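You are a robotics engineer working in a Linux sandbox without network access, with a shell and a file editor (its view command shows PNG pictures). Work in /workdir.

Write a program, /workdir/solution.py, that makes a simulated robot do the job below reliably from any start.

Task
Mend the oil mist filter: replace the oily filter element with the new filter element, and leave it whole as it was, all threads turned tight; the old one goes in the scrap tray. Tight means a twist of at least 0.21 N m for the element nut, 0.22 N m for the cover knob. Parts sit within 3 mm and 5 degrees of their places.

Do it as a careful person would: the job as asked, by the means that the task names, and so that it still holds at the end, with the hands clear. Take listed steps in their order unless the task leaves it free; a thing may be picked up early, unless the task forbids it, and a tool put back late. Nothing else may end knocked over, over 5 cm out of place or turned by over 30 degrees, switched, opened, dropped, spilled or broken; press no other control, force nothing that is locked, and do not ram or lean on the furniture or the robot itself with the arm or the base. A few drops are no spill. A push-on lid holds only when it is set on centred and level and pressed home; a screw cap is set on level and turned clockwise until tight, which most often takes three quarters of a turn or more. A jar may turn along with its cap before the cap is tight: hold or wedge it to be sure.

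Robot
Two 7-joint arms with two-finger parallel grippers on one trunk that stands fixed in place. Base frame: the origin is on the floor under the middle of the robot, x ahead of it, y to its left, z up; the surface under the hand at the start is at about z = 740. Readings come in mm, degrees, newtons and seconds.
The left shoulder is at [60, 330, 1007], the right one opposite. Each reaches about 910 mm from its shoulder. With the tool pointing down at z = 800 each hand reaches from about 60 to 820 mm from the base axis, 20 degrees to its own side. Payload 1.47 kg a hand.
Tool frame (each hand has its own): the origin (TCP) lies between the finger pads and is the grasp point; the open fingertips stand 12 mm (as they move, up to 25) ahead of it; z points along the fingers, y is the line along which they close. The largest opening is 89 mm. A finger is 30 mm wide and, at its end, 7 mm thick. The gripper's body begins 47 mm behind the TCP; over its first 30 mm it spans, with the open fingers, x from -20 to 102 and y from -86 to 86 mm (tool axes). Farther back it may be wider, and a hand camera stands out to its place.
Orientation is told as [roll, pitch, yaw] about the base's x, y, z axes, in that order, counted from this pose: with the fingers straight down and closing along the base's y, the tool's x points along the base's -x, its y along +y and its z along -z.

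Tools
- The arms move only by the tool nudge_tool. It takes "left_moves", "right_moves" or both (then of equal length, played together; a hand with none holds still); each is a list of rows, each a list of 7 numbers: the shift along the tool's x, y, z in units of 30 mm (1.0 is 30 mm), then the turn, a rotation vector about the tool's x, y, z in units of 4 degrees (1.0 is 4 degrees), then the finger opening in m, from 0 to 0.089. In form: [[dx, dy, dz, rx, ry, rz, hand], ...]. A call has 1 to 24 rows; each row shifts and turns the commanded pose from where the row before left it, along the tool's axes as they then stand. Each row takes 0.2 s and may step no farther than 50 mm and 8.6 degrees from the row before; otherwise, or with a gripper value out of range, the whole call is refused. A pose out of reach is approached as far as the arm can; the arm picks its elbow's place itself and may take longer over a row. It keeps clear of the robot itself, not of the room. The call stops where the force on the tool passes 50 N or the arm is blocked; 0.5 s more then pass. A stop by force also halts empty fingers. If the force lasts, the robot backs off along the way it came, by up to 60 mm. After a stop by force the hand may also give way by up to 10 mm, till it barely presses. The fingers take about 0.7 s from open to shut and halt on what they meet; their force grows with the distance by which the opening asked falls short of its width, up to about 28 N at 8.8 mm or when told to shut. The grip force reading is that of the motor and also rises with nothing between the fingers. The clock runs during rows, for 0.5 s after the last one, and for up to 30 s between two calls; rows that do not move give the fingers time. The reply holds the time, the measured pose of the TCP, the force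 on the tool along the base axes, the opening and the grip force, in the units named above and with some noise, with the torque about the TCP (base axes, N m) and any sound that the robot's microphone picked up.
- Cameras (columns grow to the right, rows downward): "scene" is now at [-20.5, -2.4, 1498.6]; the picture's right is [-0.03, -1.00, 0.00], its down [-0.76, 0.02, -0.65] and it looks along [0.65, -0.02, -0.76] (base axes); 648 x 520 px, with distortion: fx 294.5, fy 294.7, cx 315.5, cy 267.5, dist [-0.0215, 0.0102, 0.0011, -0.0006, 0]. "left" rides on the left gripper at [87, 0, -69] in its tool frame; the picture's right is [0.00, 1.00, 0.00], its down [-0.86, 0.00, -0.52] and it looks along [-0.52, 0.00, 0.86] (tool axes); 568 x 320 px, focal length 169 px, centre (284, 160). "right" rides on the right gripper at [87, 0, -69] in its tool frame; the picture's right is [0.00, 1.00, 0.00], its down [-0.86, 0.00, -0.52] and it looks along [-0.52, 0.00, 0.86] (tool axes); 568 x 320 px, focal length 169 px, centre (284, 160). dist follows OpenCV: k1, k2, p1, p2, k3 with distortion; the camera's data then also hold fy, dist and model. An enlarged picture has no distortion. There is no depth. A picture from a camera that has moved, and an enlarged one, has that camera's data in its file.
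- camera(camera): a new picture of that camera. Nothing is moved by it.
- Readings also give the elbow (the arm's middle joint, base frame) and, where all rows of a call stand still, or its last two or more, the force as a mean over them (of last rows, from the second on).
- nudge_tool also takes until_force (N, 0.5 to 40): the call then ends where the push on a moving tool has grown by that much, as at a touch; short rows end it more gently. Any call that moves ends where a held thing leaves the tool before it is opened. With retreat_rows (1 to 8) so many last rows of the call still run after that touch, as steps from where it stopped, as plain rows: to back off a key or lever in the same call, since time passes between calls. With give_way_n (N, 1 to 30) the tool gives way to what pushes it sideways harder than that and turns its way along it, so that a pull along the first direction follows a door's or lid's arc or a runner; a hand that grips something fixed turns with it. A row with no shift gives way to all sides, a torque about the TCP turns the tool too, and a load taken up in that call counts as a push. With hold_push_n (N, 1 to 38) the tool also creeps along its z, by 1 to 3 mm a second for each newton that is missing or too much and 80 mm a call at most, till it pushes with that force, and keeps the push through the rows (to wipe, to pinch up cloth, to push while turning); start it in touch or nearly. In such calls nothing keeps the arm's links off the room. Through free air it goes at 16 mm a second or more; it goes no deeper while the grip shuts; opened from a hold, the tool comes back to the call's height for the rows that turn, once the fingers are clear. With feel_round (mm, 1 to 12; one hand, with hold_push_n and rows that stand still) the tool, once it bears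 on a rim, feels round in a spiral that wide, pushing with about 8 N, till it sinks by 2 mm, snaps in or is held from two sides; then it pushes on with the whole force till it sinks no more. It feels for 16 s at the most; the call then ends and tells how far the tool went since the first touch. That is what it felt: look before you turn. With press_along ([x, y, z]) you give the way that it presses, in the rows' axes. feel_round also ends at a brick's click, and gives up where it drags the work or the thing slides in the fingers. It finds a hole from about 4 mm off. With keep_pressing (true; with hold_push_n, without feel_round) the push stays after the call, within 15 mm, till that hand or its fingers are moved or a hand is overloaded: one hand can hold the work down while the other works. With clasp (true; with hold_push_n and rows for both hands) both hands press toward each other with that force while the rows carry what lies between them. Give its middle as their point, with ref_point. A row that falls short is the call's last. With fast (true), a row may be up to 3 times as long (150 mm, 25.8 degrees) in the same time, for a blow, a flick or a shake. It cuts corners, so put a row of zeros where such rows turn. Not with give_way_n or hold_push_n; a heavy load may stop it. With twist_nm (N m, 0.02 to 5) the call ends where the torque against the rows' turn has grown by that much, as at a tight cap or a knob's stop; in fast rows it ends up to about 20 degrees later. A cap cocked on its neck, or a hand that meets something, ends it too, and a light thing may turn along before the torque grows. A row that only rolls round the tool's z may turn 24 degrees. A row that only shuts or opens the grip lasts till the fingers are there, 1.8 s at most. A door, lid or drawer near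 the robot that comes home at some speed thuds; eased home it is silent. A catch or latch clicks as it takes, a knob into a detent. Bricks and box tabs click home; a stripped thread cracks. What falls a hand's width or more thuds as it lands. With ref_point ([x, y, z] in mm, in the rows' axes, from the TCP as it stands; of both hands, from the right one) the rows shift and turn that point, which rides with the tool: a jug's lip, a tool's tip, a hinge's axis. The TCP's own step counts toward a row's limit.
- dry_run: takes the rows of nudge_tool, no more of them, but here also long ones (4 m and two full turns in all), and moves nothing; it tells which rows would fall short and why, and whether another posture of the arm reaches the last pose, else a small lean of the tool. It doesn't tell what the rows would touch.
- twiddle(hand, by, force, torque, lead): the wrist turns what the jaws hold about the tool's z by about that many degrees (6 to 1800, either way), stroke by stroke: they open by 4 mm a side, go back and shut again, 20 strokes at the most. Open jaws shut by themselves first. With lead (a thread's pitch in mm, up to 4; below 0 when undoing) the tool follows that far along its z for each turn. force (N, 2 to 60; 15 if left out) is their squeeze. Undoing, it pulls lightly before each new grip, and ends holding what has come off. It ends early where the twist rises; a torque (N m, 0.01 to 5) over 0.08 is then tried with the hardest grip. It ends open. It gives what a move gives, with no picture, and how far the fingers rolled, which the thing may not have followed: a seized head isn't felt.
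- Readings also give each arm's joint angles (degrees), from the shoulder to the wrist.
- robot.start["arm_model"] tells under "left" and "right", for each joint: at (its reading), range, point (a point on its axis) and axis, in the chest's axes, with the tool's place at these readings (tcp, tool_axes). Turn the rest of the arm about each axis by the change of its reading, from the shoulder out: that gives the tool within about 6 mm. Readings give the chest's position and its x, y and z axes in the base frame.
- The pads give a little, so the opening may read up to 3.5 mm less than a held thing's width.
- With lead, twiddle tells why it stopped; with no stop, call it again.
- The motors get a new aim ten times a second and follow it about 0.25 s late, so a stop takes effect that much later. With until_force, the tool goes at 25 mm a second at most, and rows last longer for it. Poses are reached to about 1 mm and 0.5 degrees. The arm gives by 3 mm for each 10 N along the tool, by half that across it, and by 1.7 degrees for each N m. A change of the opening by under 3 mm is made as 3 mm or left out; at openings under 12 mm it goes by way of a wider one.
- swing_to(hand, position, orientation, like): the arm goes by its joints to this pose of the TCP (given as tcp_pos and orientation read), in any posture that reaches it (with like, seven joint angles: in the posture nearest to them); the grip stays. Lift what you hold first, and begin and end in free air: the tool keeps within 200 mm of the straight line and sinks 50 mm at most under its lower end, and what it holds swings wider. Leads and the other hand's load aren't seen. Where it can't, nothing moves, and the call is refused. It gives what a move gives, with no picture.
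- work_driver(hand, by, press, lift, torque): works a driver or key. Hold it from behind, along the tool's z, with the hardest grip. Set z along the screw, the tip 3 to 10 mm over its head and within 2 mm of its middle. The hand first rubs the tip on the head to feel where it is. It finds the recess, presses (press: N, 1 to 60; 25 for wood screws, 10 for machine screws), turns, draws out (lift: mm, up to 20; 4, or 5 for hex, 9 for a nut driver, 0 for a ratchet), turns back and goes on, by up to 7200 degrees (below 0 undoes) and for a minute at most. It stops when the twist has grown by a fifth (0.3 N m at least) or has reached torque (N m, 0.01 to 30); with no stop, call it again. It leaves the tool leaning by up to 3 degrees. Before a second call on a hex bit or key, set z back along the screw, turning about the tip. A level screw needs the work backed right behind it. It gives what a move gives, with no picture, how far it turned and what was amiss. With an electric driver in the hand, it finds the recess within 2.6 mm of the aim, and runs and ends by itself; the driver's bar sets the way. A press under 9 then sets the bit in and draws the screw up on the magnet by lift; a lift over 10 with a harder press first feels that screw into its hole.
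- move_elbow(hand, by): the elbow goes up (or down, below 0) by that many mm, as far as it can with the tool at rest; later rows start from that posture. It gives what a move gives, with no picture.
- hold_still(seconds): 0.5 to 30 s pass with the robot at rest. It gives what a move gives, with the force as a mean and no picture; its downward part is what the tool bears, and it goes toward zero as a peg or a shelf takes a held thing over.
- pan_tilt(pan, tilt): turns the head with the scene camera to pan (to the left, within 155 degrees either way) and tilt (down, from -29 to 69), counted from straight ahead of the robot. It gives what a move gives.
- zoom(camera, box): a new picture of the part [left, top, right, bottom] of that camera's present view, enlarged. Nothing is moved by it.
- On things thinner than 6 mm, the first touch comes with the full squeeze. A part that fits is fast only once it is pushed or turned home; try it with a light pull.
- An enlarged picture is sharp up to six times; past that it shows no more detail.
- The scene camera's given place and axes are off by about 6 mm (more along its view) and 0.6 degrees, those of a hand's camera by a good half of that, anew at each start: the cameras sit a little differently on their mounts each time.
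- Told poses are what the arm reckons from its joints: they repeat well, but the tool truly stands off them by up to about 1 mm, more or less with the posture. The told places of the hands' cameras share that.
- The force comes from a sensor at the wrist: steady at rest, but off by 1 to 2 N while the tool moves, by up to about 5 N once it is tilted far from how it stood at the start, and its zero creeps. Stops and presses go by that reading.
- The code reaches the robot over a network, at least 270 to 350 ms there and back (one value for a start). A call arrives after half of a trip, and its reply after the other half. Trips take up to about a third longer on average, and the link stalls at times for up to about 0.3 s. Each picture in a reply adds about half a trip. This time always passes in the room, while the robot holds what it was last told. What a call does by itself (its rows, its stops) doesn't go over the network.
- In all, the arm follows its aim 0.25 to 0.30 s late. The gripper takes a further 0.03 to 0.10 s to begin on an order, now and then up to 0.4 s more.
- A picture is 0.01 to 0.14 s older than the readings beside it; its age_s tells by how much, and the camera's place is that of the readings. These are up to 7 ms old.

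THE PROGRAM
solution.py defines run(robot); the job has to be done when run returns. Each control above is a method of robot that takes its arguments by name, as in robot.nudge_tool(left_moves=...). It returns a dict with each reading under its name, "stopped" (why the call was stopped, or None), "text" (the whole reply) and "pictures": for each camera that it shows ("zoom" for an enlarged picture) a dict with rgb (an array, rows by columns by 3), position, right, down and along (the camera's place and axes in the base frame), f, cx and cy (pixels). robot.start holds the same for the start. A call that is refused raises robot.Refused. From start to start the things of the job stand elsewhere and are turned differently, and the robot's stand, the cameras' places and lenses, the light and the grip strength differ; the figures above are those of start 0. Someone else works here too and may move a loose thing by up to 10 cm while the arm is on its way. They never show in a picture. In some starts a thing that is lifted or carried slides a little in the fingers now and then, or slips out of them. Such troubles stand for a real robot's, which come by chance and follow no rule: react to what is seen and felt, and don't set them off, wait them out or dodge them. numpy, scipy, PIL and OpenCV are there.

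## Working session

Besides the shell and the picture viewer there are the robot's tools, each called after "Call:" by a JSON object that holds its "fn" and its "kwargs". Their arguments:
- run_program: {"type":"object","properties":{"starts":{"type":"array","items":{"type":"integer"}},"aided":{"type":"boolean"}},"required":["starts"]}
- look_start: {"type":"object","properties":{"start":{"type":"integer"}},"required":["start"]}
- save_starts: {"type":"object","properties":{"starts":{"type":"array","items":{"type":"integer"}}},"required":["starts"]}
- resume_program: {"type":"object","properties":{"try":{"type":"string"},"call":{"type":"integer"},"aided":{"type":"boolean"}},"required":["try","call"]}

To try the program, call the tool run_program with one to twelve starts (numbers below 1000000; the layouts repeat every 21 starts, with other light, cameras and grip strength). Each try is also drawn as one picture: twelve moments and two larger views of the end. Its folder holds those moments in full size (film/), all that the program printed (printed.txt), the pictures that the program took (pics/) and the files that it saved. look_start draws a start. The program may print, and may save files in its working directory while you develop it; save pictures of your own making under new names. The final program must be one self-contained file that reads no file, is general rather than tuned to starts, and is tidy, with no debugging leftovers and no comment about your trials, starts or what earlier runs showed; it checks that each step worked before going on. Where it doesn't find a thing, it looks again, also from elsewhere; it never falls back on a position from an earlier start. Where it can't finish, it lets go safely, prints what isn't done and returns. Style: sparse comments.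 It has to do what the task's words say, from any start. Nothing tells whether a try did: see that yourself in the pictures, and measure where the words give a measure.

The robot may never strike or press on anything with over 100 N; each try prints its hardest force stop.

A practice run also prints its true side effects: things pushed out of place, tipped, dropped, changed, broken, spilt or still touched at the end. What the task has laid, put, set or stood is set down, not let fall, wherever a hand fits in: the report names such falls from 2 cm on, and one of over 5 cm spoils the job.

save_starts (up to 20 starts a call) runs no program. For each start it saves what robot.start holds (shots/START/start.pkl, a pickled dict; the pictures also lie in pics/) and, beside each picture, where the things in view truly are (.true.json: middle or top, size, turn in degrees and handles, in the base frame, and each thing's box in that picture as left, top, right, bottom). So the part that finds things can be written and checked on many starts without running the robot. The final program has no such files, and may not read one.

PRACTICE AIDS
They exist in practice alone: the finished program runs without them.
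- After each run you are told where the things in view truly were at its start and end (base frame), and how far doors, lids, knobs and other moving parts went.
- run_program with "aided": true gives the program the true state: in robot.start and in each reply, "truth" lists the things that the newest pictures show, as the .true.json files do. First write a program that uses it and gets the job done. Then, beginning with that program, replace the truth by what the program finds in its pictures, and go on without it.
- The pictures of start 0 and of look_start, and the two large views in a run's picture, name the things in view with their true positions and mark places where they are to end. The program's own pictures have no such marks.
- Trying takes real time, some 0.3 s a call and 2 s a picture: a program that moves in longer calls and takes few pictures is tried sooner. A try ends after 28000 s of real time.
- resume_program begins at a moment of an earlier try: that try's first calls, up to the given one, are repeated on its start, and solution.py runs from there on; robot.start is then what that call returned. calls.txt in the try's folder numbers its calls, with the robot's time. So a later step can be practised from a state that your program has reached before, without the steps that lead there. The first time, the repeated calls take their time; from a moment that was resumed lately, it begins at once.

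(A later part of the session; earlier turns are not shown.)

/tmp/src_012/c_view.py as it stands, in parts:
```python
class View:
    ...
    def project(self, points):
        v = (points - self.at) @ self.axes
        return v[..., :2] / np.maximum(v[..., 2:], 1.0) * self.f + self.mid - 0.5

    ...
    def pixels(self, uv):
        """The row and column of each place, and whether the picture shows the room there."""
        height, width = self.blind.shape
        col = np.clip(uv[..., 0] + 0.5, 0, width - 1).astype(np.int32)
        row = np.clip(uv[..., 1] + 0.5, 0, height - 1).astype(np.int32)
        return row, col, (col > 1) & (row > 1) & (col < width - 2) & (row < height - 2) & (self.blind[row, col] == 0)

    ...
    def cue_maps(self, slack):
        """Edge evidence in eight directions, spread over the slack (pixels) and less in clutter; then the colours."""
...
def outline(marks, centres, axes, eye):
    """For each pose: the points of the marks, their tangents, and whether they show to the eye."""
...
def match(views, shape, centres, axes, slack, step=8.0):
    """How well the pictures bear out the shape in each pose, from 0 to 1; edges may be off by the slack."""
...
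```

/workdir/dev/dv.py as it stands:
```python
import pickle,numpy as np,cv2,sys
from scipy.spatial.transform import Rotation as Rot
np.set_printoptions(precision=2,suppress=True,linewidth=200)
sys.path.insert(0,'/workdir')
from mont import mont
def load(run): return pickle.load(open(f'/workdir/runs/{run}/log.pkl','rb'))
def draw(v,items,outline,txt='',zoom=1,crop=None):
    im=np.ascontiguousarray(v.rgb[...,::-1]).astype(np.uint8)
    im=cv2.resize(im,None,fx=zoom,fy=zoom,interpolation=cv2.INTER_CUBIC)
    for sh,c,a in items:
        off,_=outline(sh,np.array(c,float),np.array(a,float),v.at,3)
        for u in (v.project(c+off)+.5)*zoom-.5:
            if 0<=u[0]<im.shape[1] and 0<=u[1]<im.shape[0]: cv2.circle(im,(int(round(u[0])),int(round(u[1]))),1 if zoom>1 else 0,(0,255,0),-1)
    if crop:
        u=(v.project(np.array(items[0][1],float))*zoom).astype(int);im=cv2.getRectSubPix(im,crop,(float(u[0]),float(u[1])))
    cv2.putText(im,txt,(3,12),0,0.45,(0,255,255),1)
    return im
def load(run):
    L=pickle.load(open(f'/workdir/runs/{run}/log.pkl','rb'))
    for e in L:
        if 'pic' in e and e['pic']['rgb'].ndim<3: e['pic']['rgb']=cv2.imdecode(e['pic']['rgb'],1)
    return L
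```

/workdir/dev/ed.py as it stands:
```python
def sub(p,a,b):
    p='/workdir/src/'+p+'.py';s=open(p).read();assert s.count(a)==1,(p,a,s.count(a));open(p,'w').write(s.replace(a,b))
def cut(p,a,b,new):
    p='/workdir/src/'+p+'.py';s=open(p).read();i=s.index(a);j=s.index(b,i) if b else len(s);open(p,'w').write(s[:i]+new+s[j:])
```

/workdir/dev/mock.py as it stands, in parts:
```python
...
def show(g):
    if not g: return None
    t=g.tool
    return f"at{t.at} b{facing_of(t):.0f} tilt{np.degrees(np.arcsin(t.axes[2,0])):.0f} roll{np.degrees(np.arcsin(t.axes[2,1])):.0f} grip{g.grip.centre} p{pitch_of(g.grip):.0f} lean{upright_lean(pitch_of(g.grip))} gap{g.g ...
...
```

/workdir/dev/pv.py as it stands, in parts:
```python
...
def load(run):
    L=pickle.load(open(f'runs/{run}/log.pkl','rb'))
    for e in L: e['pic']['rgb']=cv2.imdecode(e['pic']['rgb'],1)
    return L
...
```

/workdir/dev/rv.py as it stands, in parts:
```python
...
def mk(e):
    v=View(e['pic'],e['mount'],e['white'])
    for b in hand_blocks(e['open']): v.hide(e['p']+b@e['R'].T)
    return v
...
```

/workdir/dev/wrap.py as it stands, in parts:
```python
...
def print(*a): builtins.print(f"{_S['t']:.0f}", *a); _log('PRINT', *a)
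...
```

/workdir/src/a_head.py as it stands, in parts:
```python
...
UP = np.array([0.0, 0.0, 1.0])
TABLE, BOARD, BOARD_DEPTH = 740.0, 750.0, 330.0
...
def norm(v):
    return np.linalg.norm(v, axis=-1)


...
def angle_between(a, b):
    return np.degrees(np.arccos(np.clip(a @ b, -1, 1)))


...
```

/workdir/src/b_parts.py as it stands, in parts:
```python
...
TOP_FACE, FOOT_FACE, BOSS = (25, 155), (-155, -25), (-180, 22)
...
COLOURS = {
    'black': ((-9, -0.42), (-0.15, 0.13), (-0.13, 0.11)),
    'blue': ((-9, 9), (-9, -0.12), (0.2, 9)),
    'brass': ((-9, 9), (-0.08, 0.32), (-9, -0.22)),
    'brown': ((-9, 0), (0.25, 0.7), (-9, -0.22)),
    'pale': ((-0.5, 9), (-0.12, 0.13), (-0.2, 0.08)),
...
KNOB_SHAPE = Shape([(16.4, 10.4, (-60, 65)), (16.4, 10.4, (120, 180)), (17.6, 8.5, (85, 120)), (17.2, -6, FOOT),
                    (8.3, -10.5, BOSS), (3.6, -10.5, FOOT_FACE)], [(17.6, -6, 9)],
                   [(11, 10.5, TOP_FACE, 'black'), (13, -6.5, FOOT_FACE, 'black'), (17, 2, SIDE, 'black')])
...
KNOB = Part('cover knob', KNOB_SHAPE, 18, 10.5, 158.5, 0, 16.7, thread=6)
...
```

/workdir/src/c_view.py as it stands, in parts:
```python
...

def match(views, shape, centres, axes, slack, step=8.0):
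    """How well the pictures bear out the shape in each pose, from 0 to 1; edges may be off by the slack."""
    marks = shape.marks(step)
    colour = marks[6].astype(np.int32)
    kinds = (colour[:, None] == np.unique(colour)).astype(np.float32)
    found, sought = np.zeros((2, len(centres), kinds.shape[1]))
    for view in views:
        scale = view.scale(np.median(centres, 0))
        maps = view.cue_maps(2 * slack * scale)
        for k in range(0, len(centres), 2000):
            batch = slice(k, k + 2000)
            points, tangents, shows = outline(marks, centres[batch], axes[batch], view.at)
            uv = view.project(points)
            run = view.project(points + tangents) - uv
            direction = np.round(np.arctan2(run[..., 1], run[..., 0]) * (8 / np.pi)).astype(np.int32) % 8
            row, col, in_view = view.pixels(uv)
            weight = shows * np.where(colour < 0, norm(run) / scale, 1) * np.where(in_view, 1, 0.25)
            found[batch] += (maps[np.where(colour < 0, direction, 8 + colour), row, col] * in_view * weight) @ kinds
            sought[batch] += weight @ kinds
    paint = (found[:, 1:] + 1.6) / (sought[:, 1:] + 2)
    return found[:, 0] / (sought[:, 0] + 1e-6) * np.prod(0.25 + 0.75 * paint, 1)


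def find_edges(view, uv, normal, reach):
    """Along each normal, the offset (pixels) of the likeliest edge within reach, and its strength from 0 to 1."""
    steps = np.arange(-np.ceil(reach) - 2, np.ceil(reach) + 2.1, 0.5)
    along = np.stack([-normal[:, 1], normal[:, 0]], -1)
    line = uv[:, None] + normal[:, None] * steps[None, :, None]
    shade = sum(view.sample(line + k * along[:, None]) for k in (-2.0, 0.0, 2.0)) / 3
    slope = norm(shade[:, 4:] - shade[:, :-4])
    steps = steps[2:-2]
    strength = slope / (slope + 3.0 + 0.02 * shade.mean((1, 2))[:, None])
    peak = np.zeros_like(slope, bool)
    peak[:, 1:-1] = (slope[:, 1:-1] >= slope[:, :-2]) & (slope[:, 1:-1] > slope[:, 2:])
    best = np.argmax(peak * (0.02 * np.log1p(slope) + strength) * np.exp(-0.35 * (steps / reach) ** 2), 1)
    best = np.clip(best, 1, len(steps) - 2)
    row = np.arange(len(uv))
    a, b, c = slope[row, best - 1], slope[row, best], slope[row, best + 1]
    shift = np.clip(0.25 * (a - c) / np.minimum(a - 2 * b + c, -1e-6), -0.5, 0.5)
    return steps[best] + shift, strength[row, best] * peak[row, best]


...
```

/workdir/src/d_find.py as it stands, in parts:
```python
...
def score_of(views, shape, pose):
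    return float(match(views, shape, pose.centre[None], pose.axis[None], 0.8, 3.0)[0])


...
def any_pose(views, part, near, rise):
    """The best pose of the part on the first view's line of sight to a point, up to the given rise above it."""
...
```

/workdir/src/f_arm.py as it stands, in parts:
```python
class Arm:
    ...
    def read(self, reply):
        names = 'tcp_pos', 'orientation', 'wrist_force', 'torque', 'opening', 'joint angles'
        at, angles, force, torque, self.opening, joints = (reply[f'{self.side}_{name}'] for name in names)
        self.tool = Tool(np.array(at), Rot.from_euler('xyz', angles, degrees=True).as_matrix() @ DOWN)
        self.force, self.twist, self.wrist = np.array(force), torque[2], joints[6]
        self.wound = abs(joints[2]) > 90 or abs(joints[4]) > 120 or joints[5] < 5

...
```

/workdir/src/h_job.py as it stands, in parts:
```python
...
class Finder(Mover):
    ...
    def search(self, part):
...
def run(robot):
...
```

```bash
cd /workdir && cat > dev/x2.py <<'E'
import pickle,sys
exec(open('dev/rv.py').read())
np.set_printoptions(precision=2,suppress=True,linewidth=200)
EX=pickle.load(open('dev/ex.pkl','rb'))
def views_of(c):
    out=[]
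    for e in c['pics']:
        e=dict(e);e['pic']=dict(e['pic'],rgb=cv2.imdecode(e['pic']['rgb'],1));out.append(mk(e))
    return out
E
python3 - <<'E'
exec(open('/workdir/dev/x2.py').read())
for k,c in enumerate(EX):
    print(k,c['run'],c['t'],c['part'],len(c['pics']),c['near'].round(),c['real'],c['true'] and (c['true']['centre'],c['true']['tilt'],c['true']['yaw']),c['H'])
print(EX[0]['true'])
E
```

```text
0 011_start10 311.8 element nut 3 [722.  78. 758.] True ([690.0, 81.0, 885.0], 0, 65.0) [690.46  81.81 750.24]
1 011_start10 516.6 pressure disc 3 [602.  46. 754.] True ([599.0, 44.0, 754.0], 0, -103.0) [690.11  81.29 750.23]
2 011_start3 560.9 new element 3 [602. 450. 780.] True ([602.0, 452.0, 780.0], 0, -151.0) [590.23 179.67 749.32]
3 011_start3 609.3 new element 3 [694. 474. 780.] True ([693.0, 475.0, 780.0], 0, -151.0) [590.23 179.67 749.32]
4 011_start4 766.0 cover knob 3 [654. 246. 760.] True ([655.0, 246.0, 760.0], 0, 14.0) [689.35 130.36 749.74]
5 011_start7 535.9 element nut 3 [686. 338. 758.] True ([685.0, 339.0, 758.0], 0, 167.0) [589.35  80.03 749.25]
6 011_start8 310.9 element nut 3 [630. 558. 758.] True ([632.0, 559.0, 758.0], 180, -47.0) [689.31 181.06 749.07]
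7 011_start8 354.8 element nut 3 [600. 520. 758.] True ([601.0, 520.0, 758.0], 180, -50.0) [689.31 181.06 749.07]
8 011_start8 398.4 element nut 3 [600. 520. 758.] True ([601.0, 521.0, 758.0], 180, -50.0) [689.31 181.06 749.07]
9 011_start8 733.5 element nut 3 [686. 486. 764.] True ([671.0, 498.0, 758.0], 180, -38.0) [689.31 181.06 749.07]
10 011_start8 772.2 element nut 4 [689. 181. 877.] False ([666.0, 501.0, 758.0], 180, -33.0) [689.31 181.06 749.07]
11 011_start8 789.5 element nut 3 [666. 502. 758.] True ([666.0, 501.0, 758.0], 180, -33.0) [689.31 181.06 749.07]
12 011_start9 693.3 filter cover 3 [734. 186. 798.] True ([734.0, 188.0, 798.0], 0, -75.0) [590.2   80.48 749.64]
13 012_start16 304.4 element nut 3 [602.  58. 758.] True ([603.0, 59.0, 758.0], 0, -151.0) [689.88 180.27 750.52]
14 012_start17 425.1 new element 3 [842. -18. 780.] True ([843.0, -15.0, 780.0], 0, -133.0) [689.86 129.78 751.07]
15 012_start8 360.5 pressure disc 3 [510. 178. 744.] True ([509.0, 177.0, 744.0], 180, -80.0) [689.27 180.91 749.43]
16 013_start10 226.0 filter cover 3 [662. 318. 798.] True ([662.0, 318.0, 798.0], 0, -72.0) [690.26  81.88 750.16]
17 014_start0 493.2 pressure disc 3 [522. 214. 754.] True ([522.0, 215.0, 760.0], 18, -85.0) [589.79 180.01 749.86]
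18 014_start0 514.6 pressure disc 3 [522. 215. 760.] True ([522.0, 215.0, 760.0], 18, -85.0) [589.79 180.01 749.86]
19 014_start1 393.9 oily element 3 [366. 134. 763.] True ([369.0, 133.0, 763.0], 90, 122.0) [589.78 180.57 750.29]
20 014_start1 463.1 oily element 3 [640. 460. 783.] True ([635.0, 458.0, 780.0], 180, 63.0) [589.78 180.57 750.29]
21 014_start1 656.4 element nut 3 [510. 266. 764.] True ([510.0, 269.0, 764.0], 90, 168.0) [589.4  179.93 750.29]
22 014_start1 716.8 element nut 3 [560. 320. 760.] True ([557.0, 319.0, 758.0], 0, -33.0) [589.4  179.93 750.29]
23 014_start1 1003.2 cover knob 3 [486. 194. 760.] True ([486.0, 194.0, 760.0], 180, 45.0) [589.08 179.91 750.29]
24 014_start1 1061.2 cover knob 3 [580. 320. 768.] True ([580.0, 313.0, 768.0], 90, 89.0) [589.08 179.91 750.29]
25 014_start10 223.5 filter cover 3 [690.  82. 851.] True ([690.0, 80.0, 850.0], 0, -90.0) [690.09  81.75 750.61]
26 014_start10 479.0 oily element 3 [ 614. -186.  784.] True ([611.0, -187.0, 784.0], 0, -129.0) [690.41  81.39 750.61]
27 014_start10 708.6 element nut 3 [670. 434. 764.] True ([671.0, 432.0, 758.0], 0, -49.0) [690.59  81.87 750.61]
28 014_start10 981.3 cover knob 3 [638. 282. 760.] True ([639.0, 285.0, 760.0], 180, 17.0) [690.54  81.96 750.61]
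29 014_start10 1044.6 cover knob 3 [620. 220. 768.] True ([618.0, 220.0, 768.0], 90, 139.0) [690.54  81.96 750.61]
30 014_start10 1103.7 cover knob 3 [640. 220. 763.] True ([639.0, 220.0, 760.0], 0, -24.0) [690.54  81.96 750.61]
31 014_start11 154.4 cover knob 3 [ 638. -134.  768.] False ([135.0, 768.0, 10.0], 180, -111.0) [638.83 130.53 749.68]
32 014_start11 183.7 cover knob 3 [ 638. -144.  758.] False ([135.0, 768.0, 10.0], 180, -111.0) [638.83 130.53 749.68]
33 014_start14 153.3 cover knob 3 [ 638. -134.  768.] False ([629.0, 150.0, 908.0], 0, 123.0) [639.65 130.6  749.13]
34 014_start14 181.9 cover knob 3 [ 639. -150.  758.] False ([629.0, 150.0, 908.0], 0, 123.0) [639.65 130.6  749.13]
35 014_start18 205.7 filter cover 3 [354. 162. 774.] False ([372.0, 94.0, 772.0], 93, -77.0) [689.21 229.2  750.88]
36 014_start18 268.0 filter cover 3 [620. 100. 803.] True ([608.0, 104.0, 798.0], 0, -136.0) [689.21 229.2  750.88]
37 014_start18 426.4 pressure disc 3 [626. 526. 754.] True ([625.0, 527.0, 754.0], 0, -61.0) [689.16 229.13 750.88]
38 014_start18 601.5 element nut 3 [618. 370. 764.] True ([629.0, 382.0, 766.0], 126, 94.0) [689.05 229.03 750.88]
39 014_start18 648.9 element nut 3 [620. 460. 764.] True ([621.0, 461.0, 764.0], 90, -77.0) [689.05 229.03 750.88]
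40 014_start2 461.3 new element 3 [686.  66. 780.] True ([682.0, 68.0, 790.0], 0, 61.0) [640.33 130.02 749.66]
41 014_start2 565.8 pressure disc 3 [562. 350. 754.] True ([561.0, 350.0, 754.0], 0, -67.0) [640.1  130.23 749.66]
42 014_start2 657.8 element nut 3 [598. 210. 758.] True ([598.0, 209.0, 758.0], 0, -148.0) [639.75 130.6  749.66]
43 014_start2 699.1 element nut 3 [594. 210. 758.] True ([595.0, 210.0, 758.0], 0, -151.0) [639.75 130.6  749.66]
44 014_start4 150.6 cover knob 3 [590. 218. 760.] True ([590.0, 220.0, 760.0], 180, -34.0) [689.69 130.21 749.78]
45 014_start4 209.8 cover knob 3 [600. 240. 768.] True ([597.0, 241.0, 768.0], 90, -40.0) [689.69 130.21 749.78]
46 014_start4 570.1 new element 3 [806.   2. 780.] True ([809.0, 1.0, 780.0], 0, 154.0) [690.42 130.03 749.78]
47 014_start4 668.2 pressure disc 3 [614. 190. 754.] True ([616.0, 192.0, 759.0], 15, -86.0) [690.04 130.02 749.78]
48 014_start4 691.0 pressure disc 3 [616. 192. 758.] True ([616.0, 192.0, 759.0], 15, -86.0) [690.04 130.02 749.78]
49 014_start5 316.6 element nut 3 [526. 338. 758.] True ([527.0, 339.0, 758.0], 0, 13.0) [589.26 180.39 749.87]
50 014_start5 359.5 pressure disc 3 [598. 402. 754.] True ([600.0, 403.0, 754.0], 0, -69.0) [589.29 180.52 749.87]
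51 014_start5 456.3 new element 3 [690. 146. 780.] True ([690.0, 147.0, 780.0], 0, -99.0) [589.64 180.13 749.87]
52 014_start6 472.8 pressure disc 3 [534. 270. 754.] True ([533.0, 271.0, 754.0], 180, 22.0) [590.31 180.18 749.62]
53 014_start6 772.4 filter cover 3 [514. 102. 784.] True ([510.0, 97.0, 786.0], 100, -6.0) [589.66 180.42 749.62]
54 014_start6 807.5 filter cover 3 [511.  98. 773.] True ([510.0, 97.0, 786.0], 100, -6.0) [589.66 180.42 749.62]
55 014_start6 873.6 filter cover 3 [540.  40. 803.] True ([532.0, 48.0, 798.0], 0, -17.0) [589.66 180.42 749.62]
56 014_start6 1047.0 cover knob 3 [558. 326. 760.] True ([556.0, 328.0, 768.0], 90, 0.0) [589.67 180.37 749.62]
57 014_start6 1126.9 cover knob 3 [586.  54. 760.] True ([584.0, 47.0, 768.0], 90, -56.0) [589.67 180.37 749.62]
58 014_start6 1212.6 cover knob 3 [520.  60. 763.] True ([519.0, 62.0, 760.0], 0, 108.0) [589.67 180.37 749.62]
59 014_start6 1257.0 cover knob 3 [622. 234. 768.] False ([360.0, 188.0, 750.0], 180, 90.0) [589.67 180.37 749.62]
60 014_start6 1283.5 cover knob 3 [639. 228. 755.] False ([360.0, 188.0, 750.0], 180, 90.0) [589.67 180.37 749.62]
61 014_start7 162.9 cover knob 3 [ 598. -110.  768.] False ([331.0, 769.0, 758.0], 90, -160.0) [589.61  80.47 749.34]
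62 014_start7 189.1 cover knob 3 [ 600. -104.  749.] False ([331.0, 769.0, 758.0], 90, -160.0) [589.61  80.47 749.34]
63 014_start9 358.0 pressure disc 3 [622. 194. 754.] True ([620.0, 190.0, 765.0], 35, -75.0) [589.53  79.98 750.12]
64 014_start9 418.9 pressure disc 3 [660. 340. 757.] True ([659.0, 340.0, 754.0], 0, 24.0) [589.53  79.98 750.12]
65 014_start9 467.7 oily element 3 [374.  26. 763.] True ([377.0, 27.0, 763.0], 90, -109.0) [590.14  80.26 750.12]
66 014_start9 537.1 oily element 3 [560. 400. 783.] True ([553.0, 399.0, 780.0], 180, -59.0) [590.14  80.26 750.12]
67 014_start9 636.3 new element 3 [722.  14. 773.] True ([720.0, 13.0, 773.0], 90, -94.0) [590.14  80.26 750.12]
68 014_start9 780.8 pressure disc 3 [658. 342. 754.] True ([659.0, 341.0, 754.0], 0, 27.0) [590.06  80.12 750.12]
69 014_start9 882.6 element nut 3 [562. 302. 758.] True ([560.0, 301.0, 758.0], 0, -82.0) [589.39  80.02 750.12]
70 014_start9 921.0 element nut 3 [646. 278. 758.] True ([647.0, 276.0, 758.0], 0, -81.0) [589.39  80.02 750.12]
{'name': 'element nut', 'centre': [690.0, 81.0, 885.0], 'size': [28.0, 28.0, 16.0], 'yaw': 65.0, 'tilt': 0, 'foot_top_z': [877.0, 893.0], 't': 318.1}
```

```bash
cd /workdir && cat > dev/x3.py <<'E'
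exec(open('/workdir/dev/x2.py').read())
import time
rows=[];res={}
for k,c in enumerate(EX):
    if c['part']!='cover knob':continue
    V=views_of(c)[:3];part=KNOB;t=time.time()
    near=c['near'];rise=min(150,BOARD+215-near[2]) if norm((near-c['H'])[:2])<110 else 25
    p=any_pose(V,part,near,rise);res[k]=tuple(p)
    print(k,c['real'],p.centre,p.axis,[round(score_of([v],part.shape,p),2) for v in V],c['true']['centre'],c['true']['tilt'],c['true']['yaw'],round(time.time()-t,1))
    rows.append(np.hstack([show(v,[(part.shape,p)],f'{k}',crop=(160,160)) for v in V]))
pickle.dump(res,open('/tmp/knobres.pkl','wb'))
while len(rows)%3: rows.append(rows[0]*0)
cv2.imwrite('pics/k1.png',np.vstack([np.hstack(rows[k:k+3]) for k in range(0,len(rows),3)]))
E
python3 dev/x3.py
```

```text
4 True [654.69 246.48 759.6 ] [0.02 0.01 1.  ] [0.61, 0.62, 0.61] [655.0, 246.0, 760.0] 0 14.0 4.7
23 True [485.61 194.36 759.57] [-0.    0.03 -1.  ] [0.48, 0.48, 0.48] [486.0, 194.0, 760.0] 180 45.0 4.6
24 True [579.54 313.63 766.32] [-1.    0.02 -0.01] [0.52, 0.47, 0.52] [580.0, 313.0, 768.0] 90 89.0 4.5
28 True [638.63 285.49 760.32] [ 0.03  0.05 -1.  ] [0.47, 0.48, 0.45] [639.0, 285.0, 760.0] 180 17.0 4.5
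29 True [617.74 221.15 768.15] [-0.66 -0.75 -0.  ] [0.51, 0.51, 0.45] [618.0, 220.0, 768.0] 90 139.0 3.7
30 True [638.43 220.92 761.51] [0.06 0.05 1.  ] [0.62, 0.59, 0.61] [639.0, 220.0, 760.0] 0 -24.0 3.8
31 False [ 637.81 -144.44  758.17] [ 0.99  0.1  -0.01] [0.36, 0.2, 0.28] [135.0, 768.0, 10.0] 180 -111.0 4.2
32 False [ 642.49 -153.67  746.81] [ 1.   -0.    0.05] [0.35, 0.32, 0.34] [135.0, 768.0, 10.0] 180 -111.0 4.2
33 False [ 639.01 -149.9   757.81] [1.   0.03 0.03] [0.37, 0.22, 0.27] [629.0, 150.0, 908.0] 0 123.0 4.7
34 False [ 641.03 -155.29  756.7 ] [ 1.   -0.    0.04] [0.42, 0.3, 0.34] [629.0, 150.0, 908.0] 0 123.0 4.8
44 True [589.66 219.95 759.84] [-0.01  0.   -1.  ] [0.48, 0.51, 0.54] [590.0, 220.0, 760.0] 180 -34.0 5.0
45 True [596.58 241.26 766.6 ] [-0.64 -0.77 -0.  ] [0.54, 0.55, 0.45] [597.0, 241.0, 768.0] 90 -40.0 5.4
56 True [556.86 326.45 761.16] [-0.11 -0.13  0.99] [0.47, 0.48, 0.41] [556.0, 328.0, 768.0] 90 0.0 5.4
57 True [584.13  46.54 767.28] [-0.83 -0.55 -0.  ] [0.5, 0.55, 0.49] [584.0, 47.0, 768.0] 90 -56.0 5.5
58 True [518.88  61.21 759.77] [0.08 0.05 1.  ] [0.69, 0.65, 0.65] [519.0, 62.0, 760.0] 0 108.0 5.6
59 False [639.47 227.75 755.25] [-0.97  0.02 -0.24] [0.36, 0.38, 0.38] [360.0, 188.0, 750.0] 180 90.0 5.8
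60 False [640.74 225.6  749.34] [-0.99 -0.01 -0.16] [0.39, 0.31, 0.31] [360.0, 188.0, 750.0] 180 90.0 5.2
61 False [ 600.06 -103.96  748.55] [-0.96 -0.28  0.03] [0.35, 0.25, 0.29] [331.0, 769.0, 758.0] 90 -160.0 4.9
62 False [597.15 -86.33 754.3 ] [ 0.93  0.37 -0.01] [0.41, 0.38, 0.41] [331.0, 769.0, 758.0] 90 -160.0 5.8
```

View /workdir/pics/k1.png

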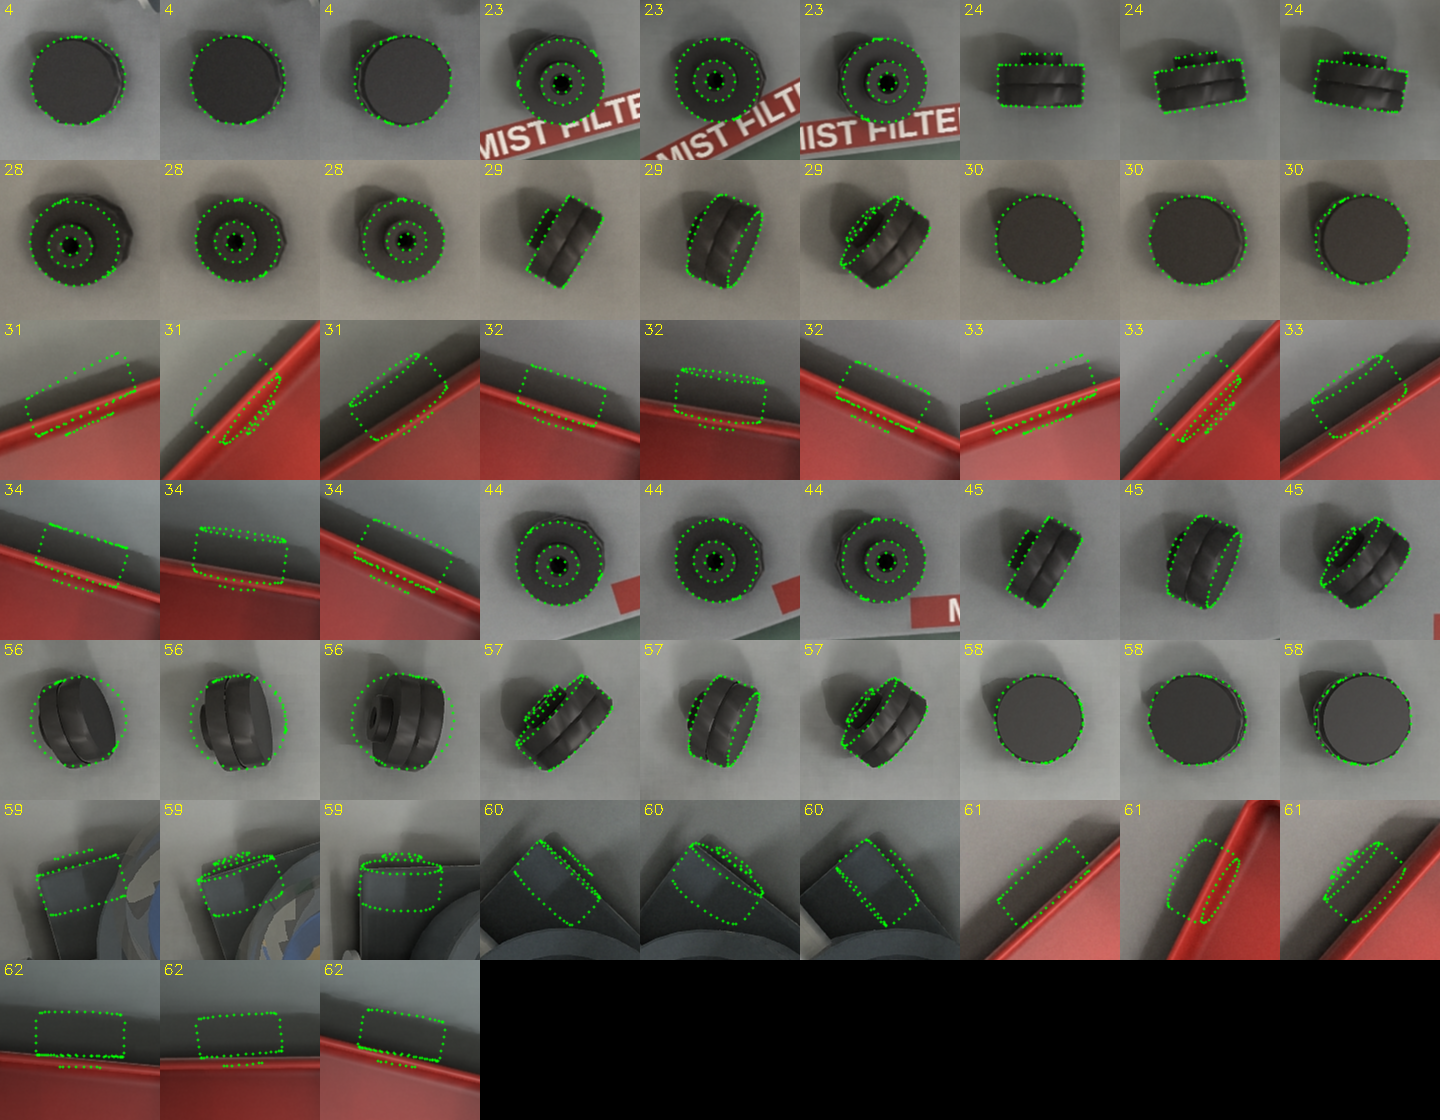

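```bash
cd /workdir && cat > dev/x4.py <<'E'
exec(open('/workdir/dev/x2.py').read())
import time
def balanced(views, shape, pose, slack=0.8, step=3.0):
    marks = shape.marks(step); marks=marks[:,marks[6]<0]
    out=[]
    for view in views:
        scale = view.scale(pose.centre); maps = view.cue_maps(2 * slack * scale)
        points, tangents, shows = outline(marks, pose.centre[None], pose.axis[None], view.at)
        uv = view.project(points); run = view.project(points + tangents) - uv
        direction = np.round(np.arctan2(run[..., 1], run[..., 0]) * (8 / np.pi)).astype(np.int32) % 8
        row, col, in_view = view.pixels(uv)
        weight = (shows * norm(run) / scale * np.where(in_view, 1, 0.25))[0]
        e=(maps[direction,row,col]*in_view)[0]
        W=np.cos((direction[0][:,None]-np.arange(8))*np.pi/8)**4
        out.append((((e*weight)@W)/(weight@W+1e-6)).min())
    return np.array(out)
res={}
for k,c in enumerate(EX):
    V=views_of(c)[:3];part=PARTS[c['part']];t=time.time()
    near=c['near'];rise=min(150,BOARD+215-near[2]) if norm((near-c['H'])[:2])<110 else 25
    p=any_pose(V,part,near,rise);res[k]=tuple(p)
    tr=c['true']
    print(k,c['part'][-6:],c['real'],'err',(p.centre-tr['centre']).round(1),'tilt',round(angle_between(p.axis,UP)),tr['tilt'],'s',round(score_of(V,part.shape,p),2),'bal',balanced(V,part.shape,p),flush=True)
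pickle.dump(res,open('/tmp/allres.pkl','wb'))
E
python3 dev/x4.py
```

```text
0 nt nut True err [0.5 0.7 0.1] tilt 1 0 s 0.59 bal [0.64 0.51 0.57]
1 e disc True err [ 0.8  0.9 -1.3] tilt 1 0 s 0.64 bal [0.66 0.56 0.66]
2 lement True err [ 0.3  0.6 -1.1] tilt 1 0 s 0.47 bal [0.58 0.57 0.53]
3 lement True err [ 1.2 -0.2 -1.2] tilt 1 0 s 0.55 bal [0.58 0.55 0.45]
4 r knob True err [-0.3  0.5 -0.4] tilt 1 0 s 0.62 bal [0.6  0.61 0.59]
5 nt nut True err [-0.1 -0.4 -2. ] tilt 1 0 s 0.6 bal [0.59 0.61 0.59]
6 nt nut True err [-0.8 -0.2 -1.8] tilt 179 180 s 0.51 bal [0.51 0.54 0.48]
7 nt nut True err [ 0.1 -0.  -1.5] tilt 179 180 s 0.55 bal [0.55 0.56 0.51]
8 nt nut True err [ 0.1 -0.6 -2.7] tilt 179 180 s 0.56 bal [0.55 0.56 0.54]
9 nt nut True err [-0.7  0.1 -1.4] tilt 178 180 s 0.46 bal [0.37 0.54 0.52]
10 nt nut False err [  37. -319.  112.] tilt 80 180 s 0.08 bal [-0.01  0.2   0.04]
11 nt nut True err [-0.7  0.1 -2. ] tilt 178 180 s 0.55 bal [0.56 0.54 0.53]
12  cover True err [ 0.4 -0.1 -0.7] tilt 0 0 s 0.49 bal [0.41 0.46 0.49]
13 nt nut True err [-0.4 -0.2 -0.4] tilt 1 0 s 0.65 bal [0.66 0.63 0.64]
14 lement True err [-1.2 -1.1  0.8] tilt 1 0 s 0.47 bal [0.47 0.49 0.52]
15 e disc True err [-0.3 -0.1 -1.4] tilt 0 180 s 0.68 bal [0.7  0.61 0.71]
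16  cover True err [ 0.   1.4 -0.6] tilt 0 0 s 0.47 bal [0.44 0.45 0.42]
17 e disc True err [ 0.1  0.2 -0.1] tilt 17 18 s 0.67 bal [0.65 0.65 0.66]
18 e disc True err [ 3.1  2.3 -2.1] tilt 17 18 s 0.67 bal [0.63 0.66 0.69]
19 lement True err [-0.7  0.9 -0.2] tilt 90 90 s 0.41 bal [0.51 0.48 0.49]
20 lement True err [-0.3  0.5  0.1] tilt 0 180 s 0.5 bal [0.65 0.51 0.56]
21 nt nut True err [-0.4  0.8 -0.5] tilt 90 90 s 0.43 bal [0.42 0.46 0.36]
22 nt nut True err [-0.6  0.6 -0.3] tilt 2 0 s 0.62 bal [0.62 0.59 0.62]
23 r knob True err [-0.4  0.4 -0.4] tilt 178 180 s 0.48 bal [0.46 0.44 0.45]
24 r knob True err [-0.5  0.6 -1.7] tilt 90 90 s 0.51 bal [0.52 0.45 0.51]
25  cover True err [-0.1  1.6  0.2] tilt 0 0 s 0.34 bal [0.35 0.28 0.29]
26 lement True err [-2.2 -3.3  1.3] tilt 12 0 s 0.31 bal [0.25 0.17 0.6 ]
27 nt nut True err [-0.4  1.3 -0.5] tilt 1 0 s 0.6 bal [0.58 0.6  0.6 ]
28 r knob True err [-0.4  0.5  0.3] tilt 176 180 s 0.47 bal [0.47 0.48 0.43]
29 r knob True err [-0.3  1.1  0.2] tilt 90 90 s 0.49 bal [0.51 0.5  0.44]
30 r knob True err [-0.6  0.9  1.5] tilt 4 0 s 0.62 bal [0.62 0.56 0.59]
31 r knob False err [ 502.8 -912.4  748.2] tilt 91 180 s 0.28 bal [-0.31 -0.29 -0.3 ]
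32 r knob False err [ 507.5 -921.7  736.8] tilt 87 180 s 0.34 bal [-0.3  -0.27 -0.34]
33 r knob False err [  10.  -299.9 -150.2] tilt 88 0 s 0.29 bal [-0.3  -0.32 -0.29]
34 r knob False err [  12.  -305.3 -151.3] tilt 87 0 s 0.36 bal [-0.32 -0.27 -0.34]
35  cover False err [ 1.3  0.1 -2.7] tilt 93 93 s 0.37 bal [-0.02  0.28  0.38]
36  cover True err [-0.4 -1.1 -0.4] tilt 0 0 s 0.41 bal [0.42 0.33 0.31]
37 e disc True err [ 0.1 -1.4  1.2] tilt 4 0 s 0.57 bal [0.56 0.58 0.54]
38 nt nut True err [ 0.3 -1.  -1. ] tilt 125 126 s 0.43 bal [0.38 0.43 0.39]
39 nt nut True err [ 0.2 -0.7 -0.4] tilt 89 90 s 0.52 bal [0.52 0.52 0.49]
40 lement True err [-0.1 -0.3 -1.6] tilt 0 0 s 0.42 bal [0.45 0.47 0.54]
41 e disc True err [-0.1 -0.1 -1. ] tilt 2 0 s 0.56 bal [0.46 0.56 0.62]
42 nt nut True err [-0.5  0.1 -0.9] tilt 3 0 s 0.59 bal [0.61 0.57 0.54]
43 nt nut True err [-0.4 -0.2 -2.2] tilt 5 0 s 0.58 bal [0.62 0.58 0.48]
44 r knob True err [-0.3 -0.1 -0.2] tilt 180 180 s 0.52 bal [0.48 0.5  0.54]
45 r knob True err [-0.4  0.3 -1.4] tilt 90 90 s 0.52 bal [0.53 0.55 0.44]
46 lement True err [-0.4  0.3 -1.1] tilt 0 0 s 0.47 bal [0.57 0.54 0.54]
47 e disc True err [ 0.1 -0.5 -1. ] tilt 15 15 s 0.65 bal [0.64 0.63 0.65]
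48 e disc True err [-1.1 -1.   2.7] tilt 15 15 s 0.69 bal [0.69 0.66 0.71]
49 nt nut True err [-0.3 -0.5 -0.9] tilt 1 0 s 0.6 bal [0.6 0.6 0.6]
50 e disc True err [-0.4 -0.6 -0.6] tilt 3 0 s 0.6 bal [0.58 0.6  0.59]
51 lement True err [-0.7  0.3 -0.9] tilt 0 0 s 0.45 bal [0.53 0.51 0.53]
52 e disc True err [ 0.   0.8 -0.8] tilt 4 180 s 0.65 bal [0.63 0.63 0.66]
53  cover True err [  1.1   0.8 -12.8] tilt 80 100 s 0.41 bal [0.32 0.37 0.32]
54  cover True err [-0.2 -0.1 -2. ] tilt 99 100 s 0.46 bal [0.37 0.34 0.3 ]
55  cover True err [-0.1  0.1 -0.7] tilt 0 0 s 0.52 bal [0.51 0.5  0.44]
56 r knob True err [ 0.9 -1.6 -6.8] tilt 10 90 s 0.46 bal [0.42 0.45 0.33]
57 r knob True err [ 0.1 -0.5 -0.7] tilt 90 90 s 0.52 bal [0.48 0.55 0.47]
58 r knob True err [-0.1 -0.8 -0.2] tilt 5 0 s 0.67 bal [0.69 0.64 0.65]
59 r knob False err [279.5  39.7   5.3] tilt 104 180 s 0.38 bal [0.28 0.07 0.08]
60 r knob False err [280.7  37.6  -0.7] tilt 99 180 s 0.34 bal [0.16 0.03 0.14]
61 r knob False err [ 269.1 -873.    -9.5] tilt 88 90 s 0.29 bal [-0.26 -0.29 -0.28]
62 r knob False err [ 266.1 -855.3   -3.7] tilt 91 90 s 0.41 bal [-0.27 -0.23 -0.26]
63 e disc True err [0.3 0.5 0.2] tilt 32 35 s 0.63 bal [0.65 0.65 0.56]
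64 e disc True err [-0.5  0.4  0.7] tilt 3 0 s 0.61 bal [0.6  0.5  0.66]
65 lement True err [ 0.3  0.4 -0.5] tilt 91 90 s 0.41 bal [0.45 0.55 0.54]
66 lement True err [ 0.1  0.2 -0.7] tilt 0 180 s 0.51 bal [0.64 0.58 0.59]
67 lement True err [ 0.4 -0.4 -0.6] tilt 90 90 s 0.55 bal [0.51 0.56 0.55]
68 e disc True err [-0.1 -0.2 -0.1] tilt 3 0 s 0.62 bal [0.59 0.62 0.6 ]
69 nt nut True err [ 0.3  0.  -0.5] tilt 3 0 s 0.6 bal [0.59 0.6  0.58]
70 nt nut True err [ 0.5 -0.3 -0.5] tilt 1 0 s 0.62 bal [0.61 0.64 0.6 ]
```

```bash
cd /workdir && python3 - <<'E'
import re,glob,collections,numpy as np
D=collections.defaultdict(list)
for d in sorted(glob.glob('runs/01[2-4]_*')):
    cur=None
    for l in open(d+'/log.txt'):
        m=re.search(r'> confirm (.*?) P',l)
        if m: cur=dict(part=m.group(1),rod=False,ex=False,s=None)
        if cur:
            if '> locate_filter' in l: cur['rod']=True
            if '> examine' in l: cur['ex']=True
            m=re.search(r'score ([-\d.]+)',l)
            if m: cur['s']=float(m.group(1))
            if '< confirm' in l or re.search(r'> search',l):
                if not cur['ex'] and cur['s'] is not None: D[cur['part'],cur['rod']].append(cur['s'])
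                cur=None
for k,v in sorted(D.items()):
    v=np.sort(v);print(k,len(v),v[:14],np.median(v))
E
```

```text
('cover knob', False) 55 [0.22 0.22 0.23 0.24 0.24 0.24 0.24 0.33 0.48 0.5  0.51 0.53 0.55 0.55] 0.6
('cover knob', True) 68 [0.52 0.53 0.53 0.54 0.54 0.55 0.55 0.56 0.56 0.57 0.57 0.57 0.57 0.57] 0.59
('element nut', False) 42 [0.01 0.01 0.48 0.53 0.54 0.55 0.56 0.56 0.57 0.57 0.57 0.58 0.58 0.58] 0.6
('element nut', True) 67 [0.6  0.6  0.6  0.6  0.6  0.61 0.61 0.61 0.61 0.61 0.61 0.61 0.61 0.61] 0.64
('filter cover', False) 47 [0.37 0.38 0.38 0.39 0.39 0.39 0.4  0.4  0.4  0.41 0.41 0.41 0.41 0.42] 0.45
('filter cover', True) 48 [0.26 0.3  0.32 0.32 0.32 0.32 0.33 0.33 0.33 0.33 0.33 0.33 0.34 0.34] 0.36
('new element', False) 23 [0.   0.43 0.44 0.45 0.46 0.47 0.49 0.49 0.49 0.49 0.49 0.5  0.5  0.5 ] 0.5
('new element', True) 21 [0.44 0.45 0.46 0.47 0.47 0.47 0.48 0.48 0.48 0.49 0.49 0.49 0.49 0.5 ] 0.49
('oily element', False) 22 [0.47 0.49 0.5  0.5  0.5  0.5  0.5  0.5  0.51 0.51 0.51 0.52 0.52 0.52] 0.515
('oily element', True) 21 [0.44 0.45 0.45 0.46 0.47 0.49 0.49 0.49 0.49 0.5  0.5  0.5  0.5  0.51] 0.5
('pressure disc', False) 40 [0.56 0.58 0.58 0.6  0.6  0.6  0.6  0.61 0.61 0.61 0.62 0.62 0.63 0.63] 0.64
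('pressure disc', True) 40 [0.47 0.53 0.53 0.54 0.54 0.55 0.56 0.56 0.57 0.58 0.58 0.58 0.58 0.59] 0.6
```

```bash
cd /workdir && python3 - <<'E'
exec(open('dev/ed.py').read())
sub('b_parts',"""(8.3, -10.5, BOSS), (3.6, -10.5, FOOT_FACE)], [(17.6, -6, 9)],""","""(17.4, 2, (-45, 45)), (8.3, -10.5, BOSS), (3.6, -10.5, FOOT_FACE)], [(17.6, -6, 9)],""")
cut('c_view','def match(','def find_edges','''def match(views, shape, centres, axes, slack, step=8.0, all_round=False):
    """How well the pictures bear out the shape in each pose, from 0 to 1; edges may be off by the slack.

    Judged all round, the direction with the fewest edges counts for half, which rules out long straight things.
    """
    marks = shape.marks(step)
    colour = marks[6].astype(np.int32)
    found, sought = np.zeros((2, len(centres), 8 + len(COLOURS)))
    for view in views:
        scale = view.scale(np.median(centres, 0))
        maps = view.cue_maps(2 * slack * scale)
        for k in range(0, len(centres), 2000):
            batch = slice(k, k + 2000)
            points, tangents, shows = outline(marks, centres[batch], axes[batch], view.at)
            uv = view.project(points)
            run = view.project(points + tangents) - uv
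            direction = np.round(np.arctan2(run[..., 1], run[..., 0]) * (8 / np.pi)).astype(np.int32) % 8
            cue, (row, col, in_view) = np.where(colour < 0, direction, 8 + colour), view.pixels(uv)
            weight = shows * np.where(colour < 0, norm(run) / scale, 1) * np.where(in_view, 1, 0.25)
            slots = (cue + len(maps) * np.arange(len(cue))[:, None]).ravel()
            for total, amount in ((found[batch], maps[cue, row, col] * in_view * weight), (sought[batch], weight)):
                total += np.bincount(slots, amount.ravel(), total.size).reshape(total.shape)
    edges = found[:, :8].sum(1) / (sought[:, :8].sum(1) + 1e-6)
    if all_round:
        blend = np.cos(np.subtract.outer(range(8), range(8)) * np.pi / 8) ** 4
        edges = (edges + (found[:, :8] @ blend / (sought[:, :8] @ blend + 1e-6)).min(1)) / 2
    return edges * np.prod(0.25 + 0.75 * (found[:, 8:] + 1.6) / (sought[:, 8:] + 2), 1) / 0.85 ** (len(COLOURS) - len(set(colour)) + 1)


''')
E
python3 - <<'E'
import pickle,numpy as np
r=pickle.load(open('/tmp/allres.pkl','rb'))
for k in (17,18,47,48,63,56,53,54,38,26): print(k,r[k])
E
cat dev/m3.py | head -30
```

```text
17 (array([522.10991058, 215.22088898, 759.88190599]), array([-0.29892525, -0.00228036,  0.9542738 ]))
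18 (array([525.14174138, 217.32972438, 757.8834534 ]), array([-0.2929929 ,  0.00751684,  0.95608507]))
47 (array([616.11557147, 191.49866579, 757.9556863 ]), array([-0.25862116, -0.00197574,  0.96597681]))
48 (array([614.8539945 , 190.99647571, 761.71688518]), array([-0.26113578, -0.00362728,  0.96529526]))
63 (array([620.28938159, 190.47892987, 765.1988485 ]), array([-0.10292878, -0.52349433,  0.84578919]))
56 (array([556.85880286, 326.44578039, 761.16468684]), array([-0.1099911 , -0.12669663,  0.98582449]))
53 (array([511.05738885,  97.78281631, 773.1985148 ]), array([0.64168481, 0.7453455 , 0.18083332]))
54 (array([509.81943197,  96.9132011 , 784.00993566]), array([-0.6437043 , -0.74920097, -0.15602141]))
38 (array([629.3001508 , 381.02984293, 765.01595378]), array([ 0.31287026, -0.75723243, -0.57333344]))
26 (array([ 608.76920031, -190.34301243,  785.30772572]), array([0.09907671, 0.17475071, 0.97961523]))
from mock import *
rng=np.random.default_rng(1)
for part in (NUT,KNOB,DISC,COVER,NEW):
  for name,axis in (('upside',-UP),('lying0',heading(0.)),('lying90',heading(90.)),('lying200',heading(200.))):
    if part.symmetric and name=='upside': continue
    for xy in ((560,330),(760,-20)):
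        j=world((640,180),(560,-150)); b=j.bench; b.poses={}
        pose=Pose(np.array([*xy,BOARD+part.depth(axis[2])]),axis); out=[]
        for k in range(5):
            b.poses[part]=pose
            if pose.axis[2]==1: break
            t=time.time(); g=j.choose_grasp(part,pose,False); dt=time.time()-t
            if not g: out.append('NO GRASP'); break
            a=j.arm; a.held,a.grip,a.opening,a.gap=part,g.grip,2*part.radius,0; del b.poses[part]
            standing = upright_lean(pitch_of(a.grip))[0] != 90
            spots, costs = b.free_spots(12 + (part.girth if standing else part.size + 10))
            t=time.time()
            try: spot,be=j.choose_place(spots, costs + np.maximum(norm((spots - j.left.shoulder)[:, :2]) - 600, 0) / 3)
            except Trouble as e: out.append(show(g)+' NO PLACE'); break
            tool=j.resting(spot,be); c,ax=carried(tool,a.grip)
            out.append(show(g)+f' {dt:.1f}s -> {c} ax{ax.round(2)} low{c[2]-part.depth(ax[2])-750:.1f} {time.time()-t:.1f}s')
            a.held=None; a.gap=89
            ax=np.array([0,0,np.sign(ax[2])]) if abs(ax[2])>0.85 else unit(ax*[1,1,0])
            pose=Pose(np.array([*c[:2],BOARD+part.depth(ax[2])]),snapped(part,ax))
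        print(part.name,name,xy,*out,sep='\n    ')
```

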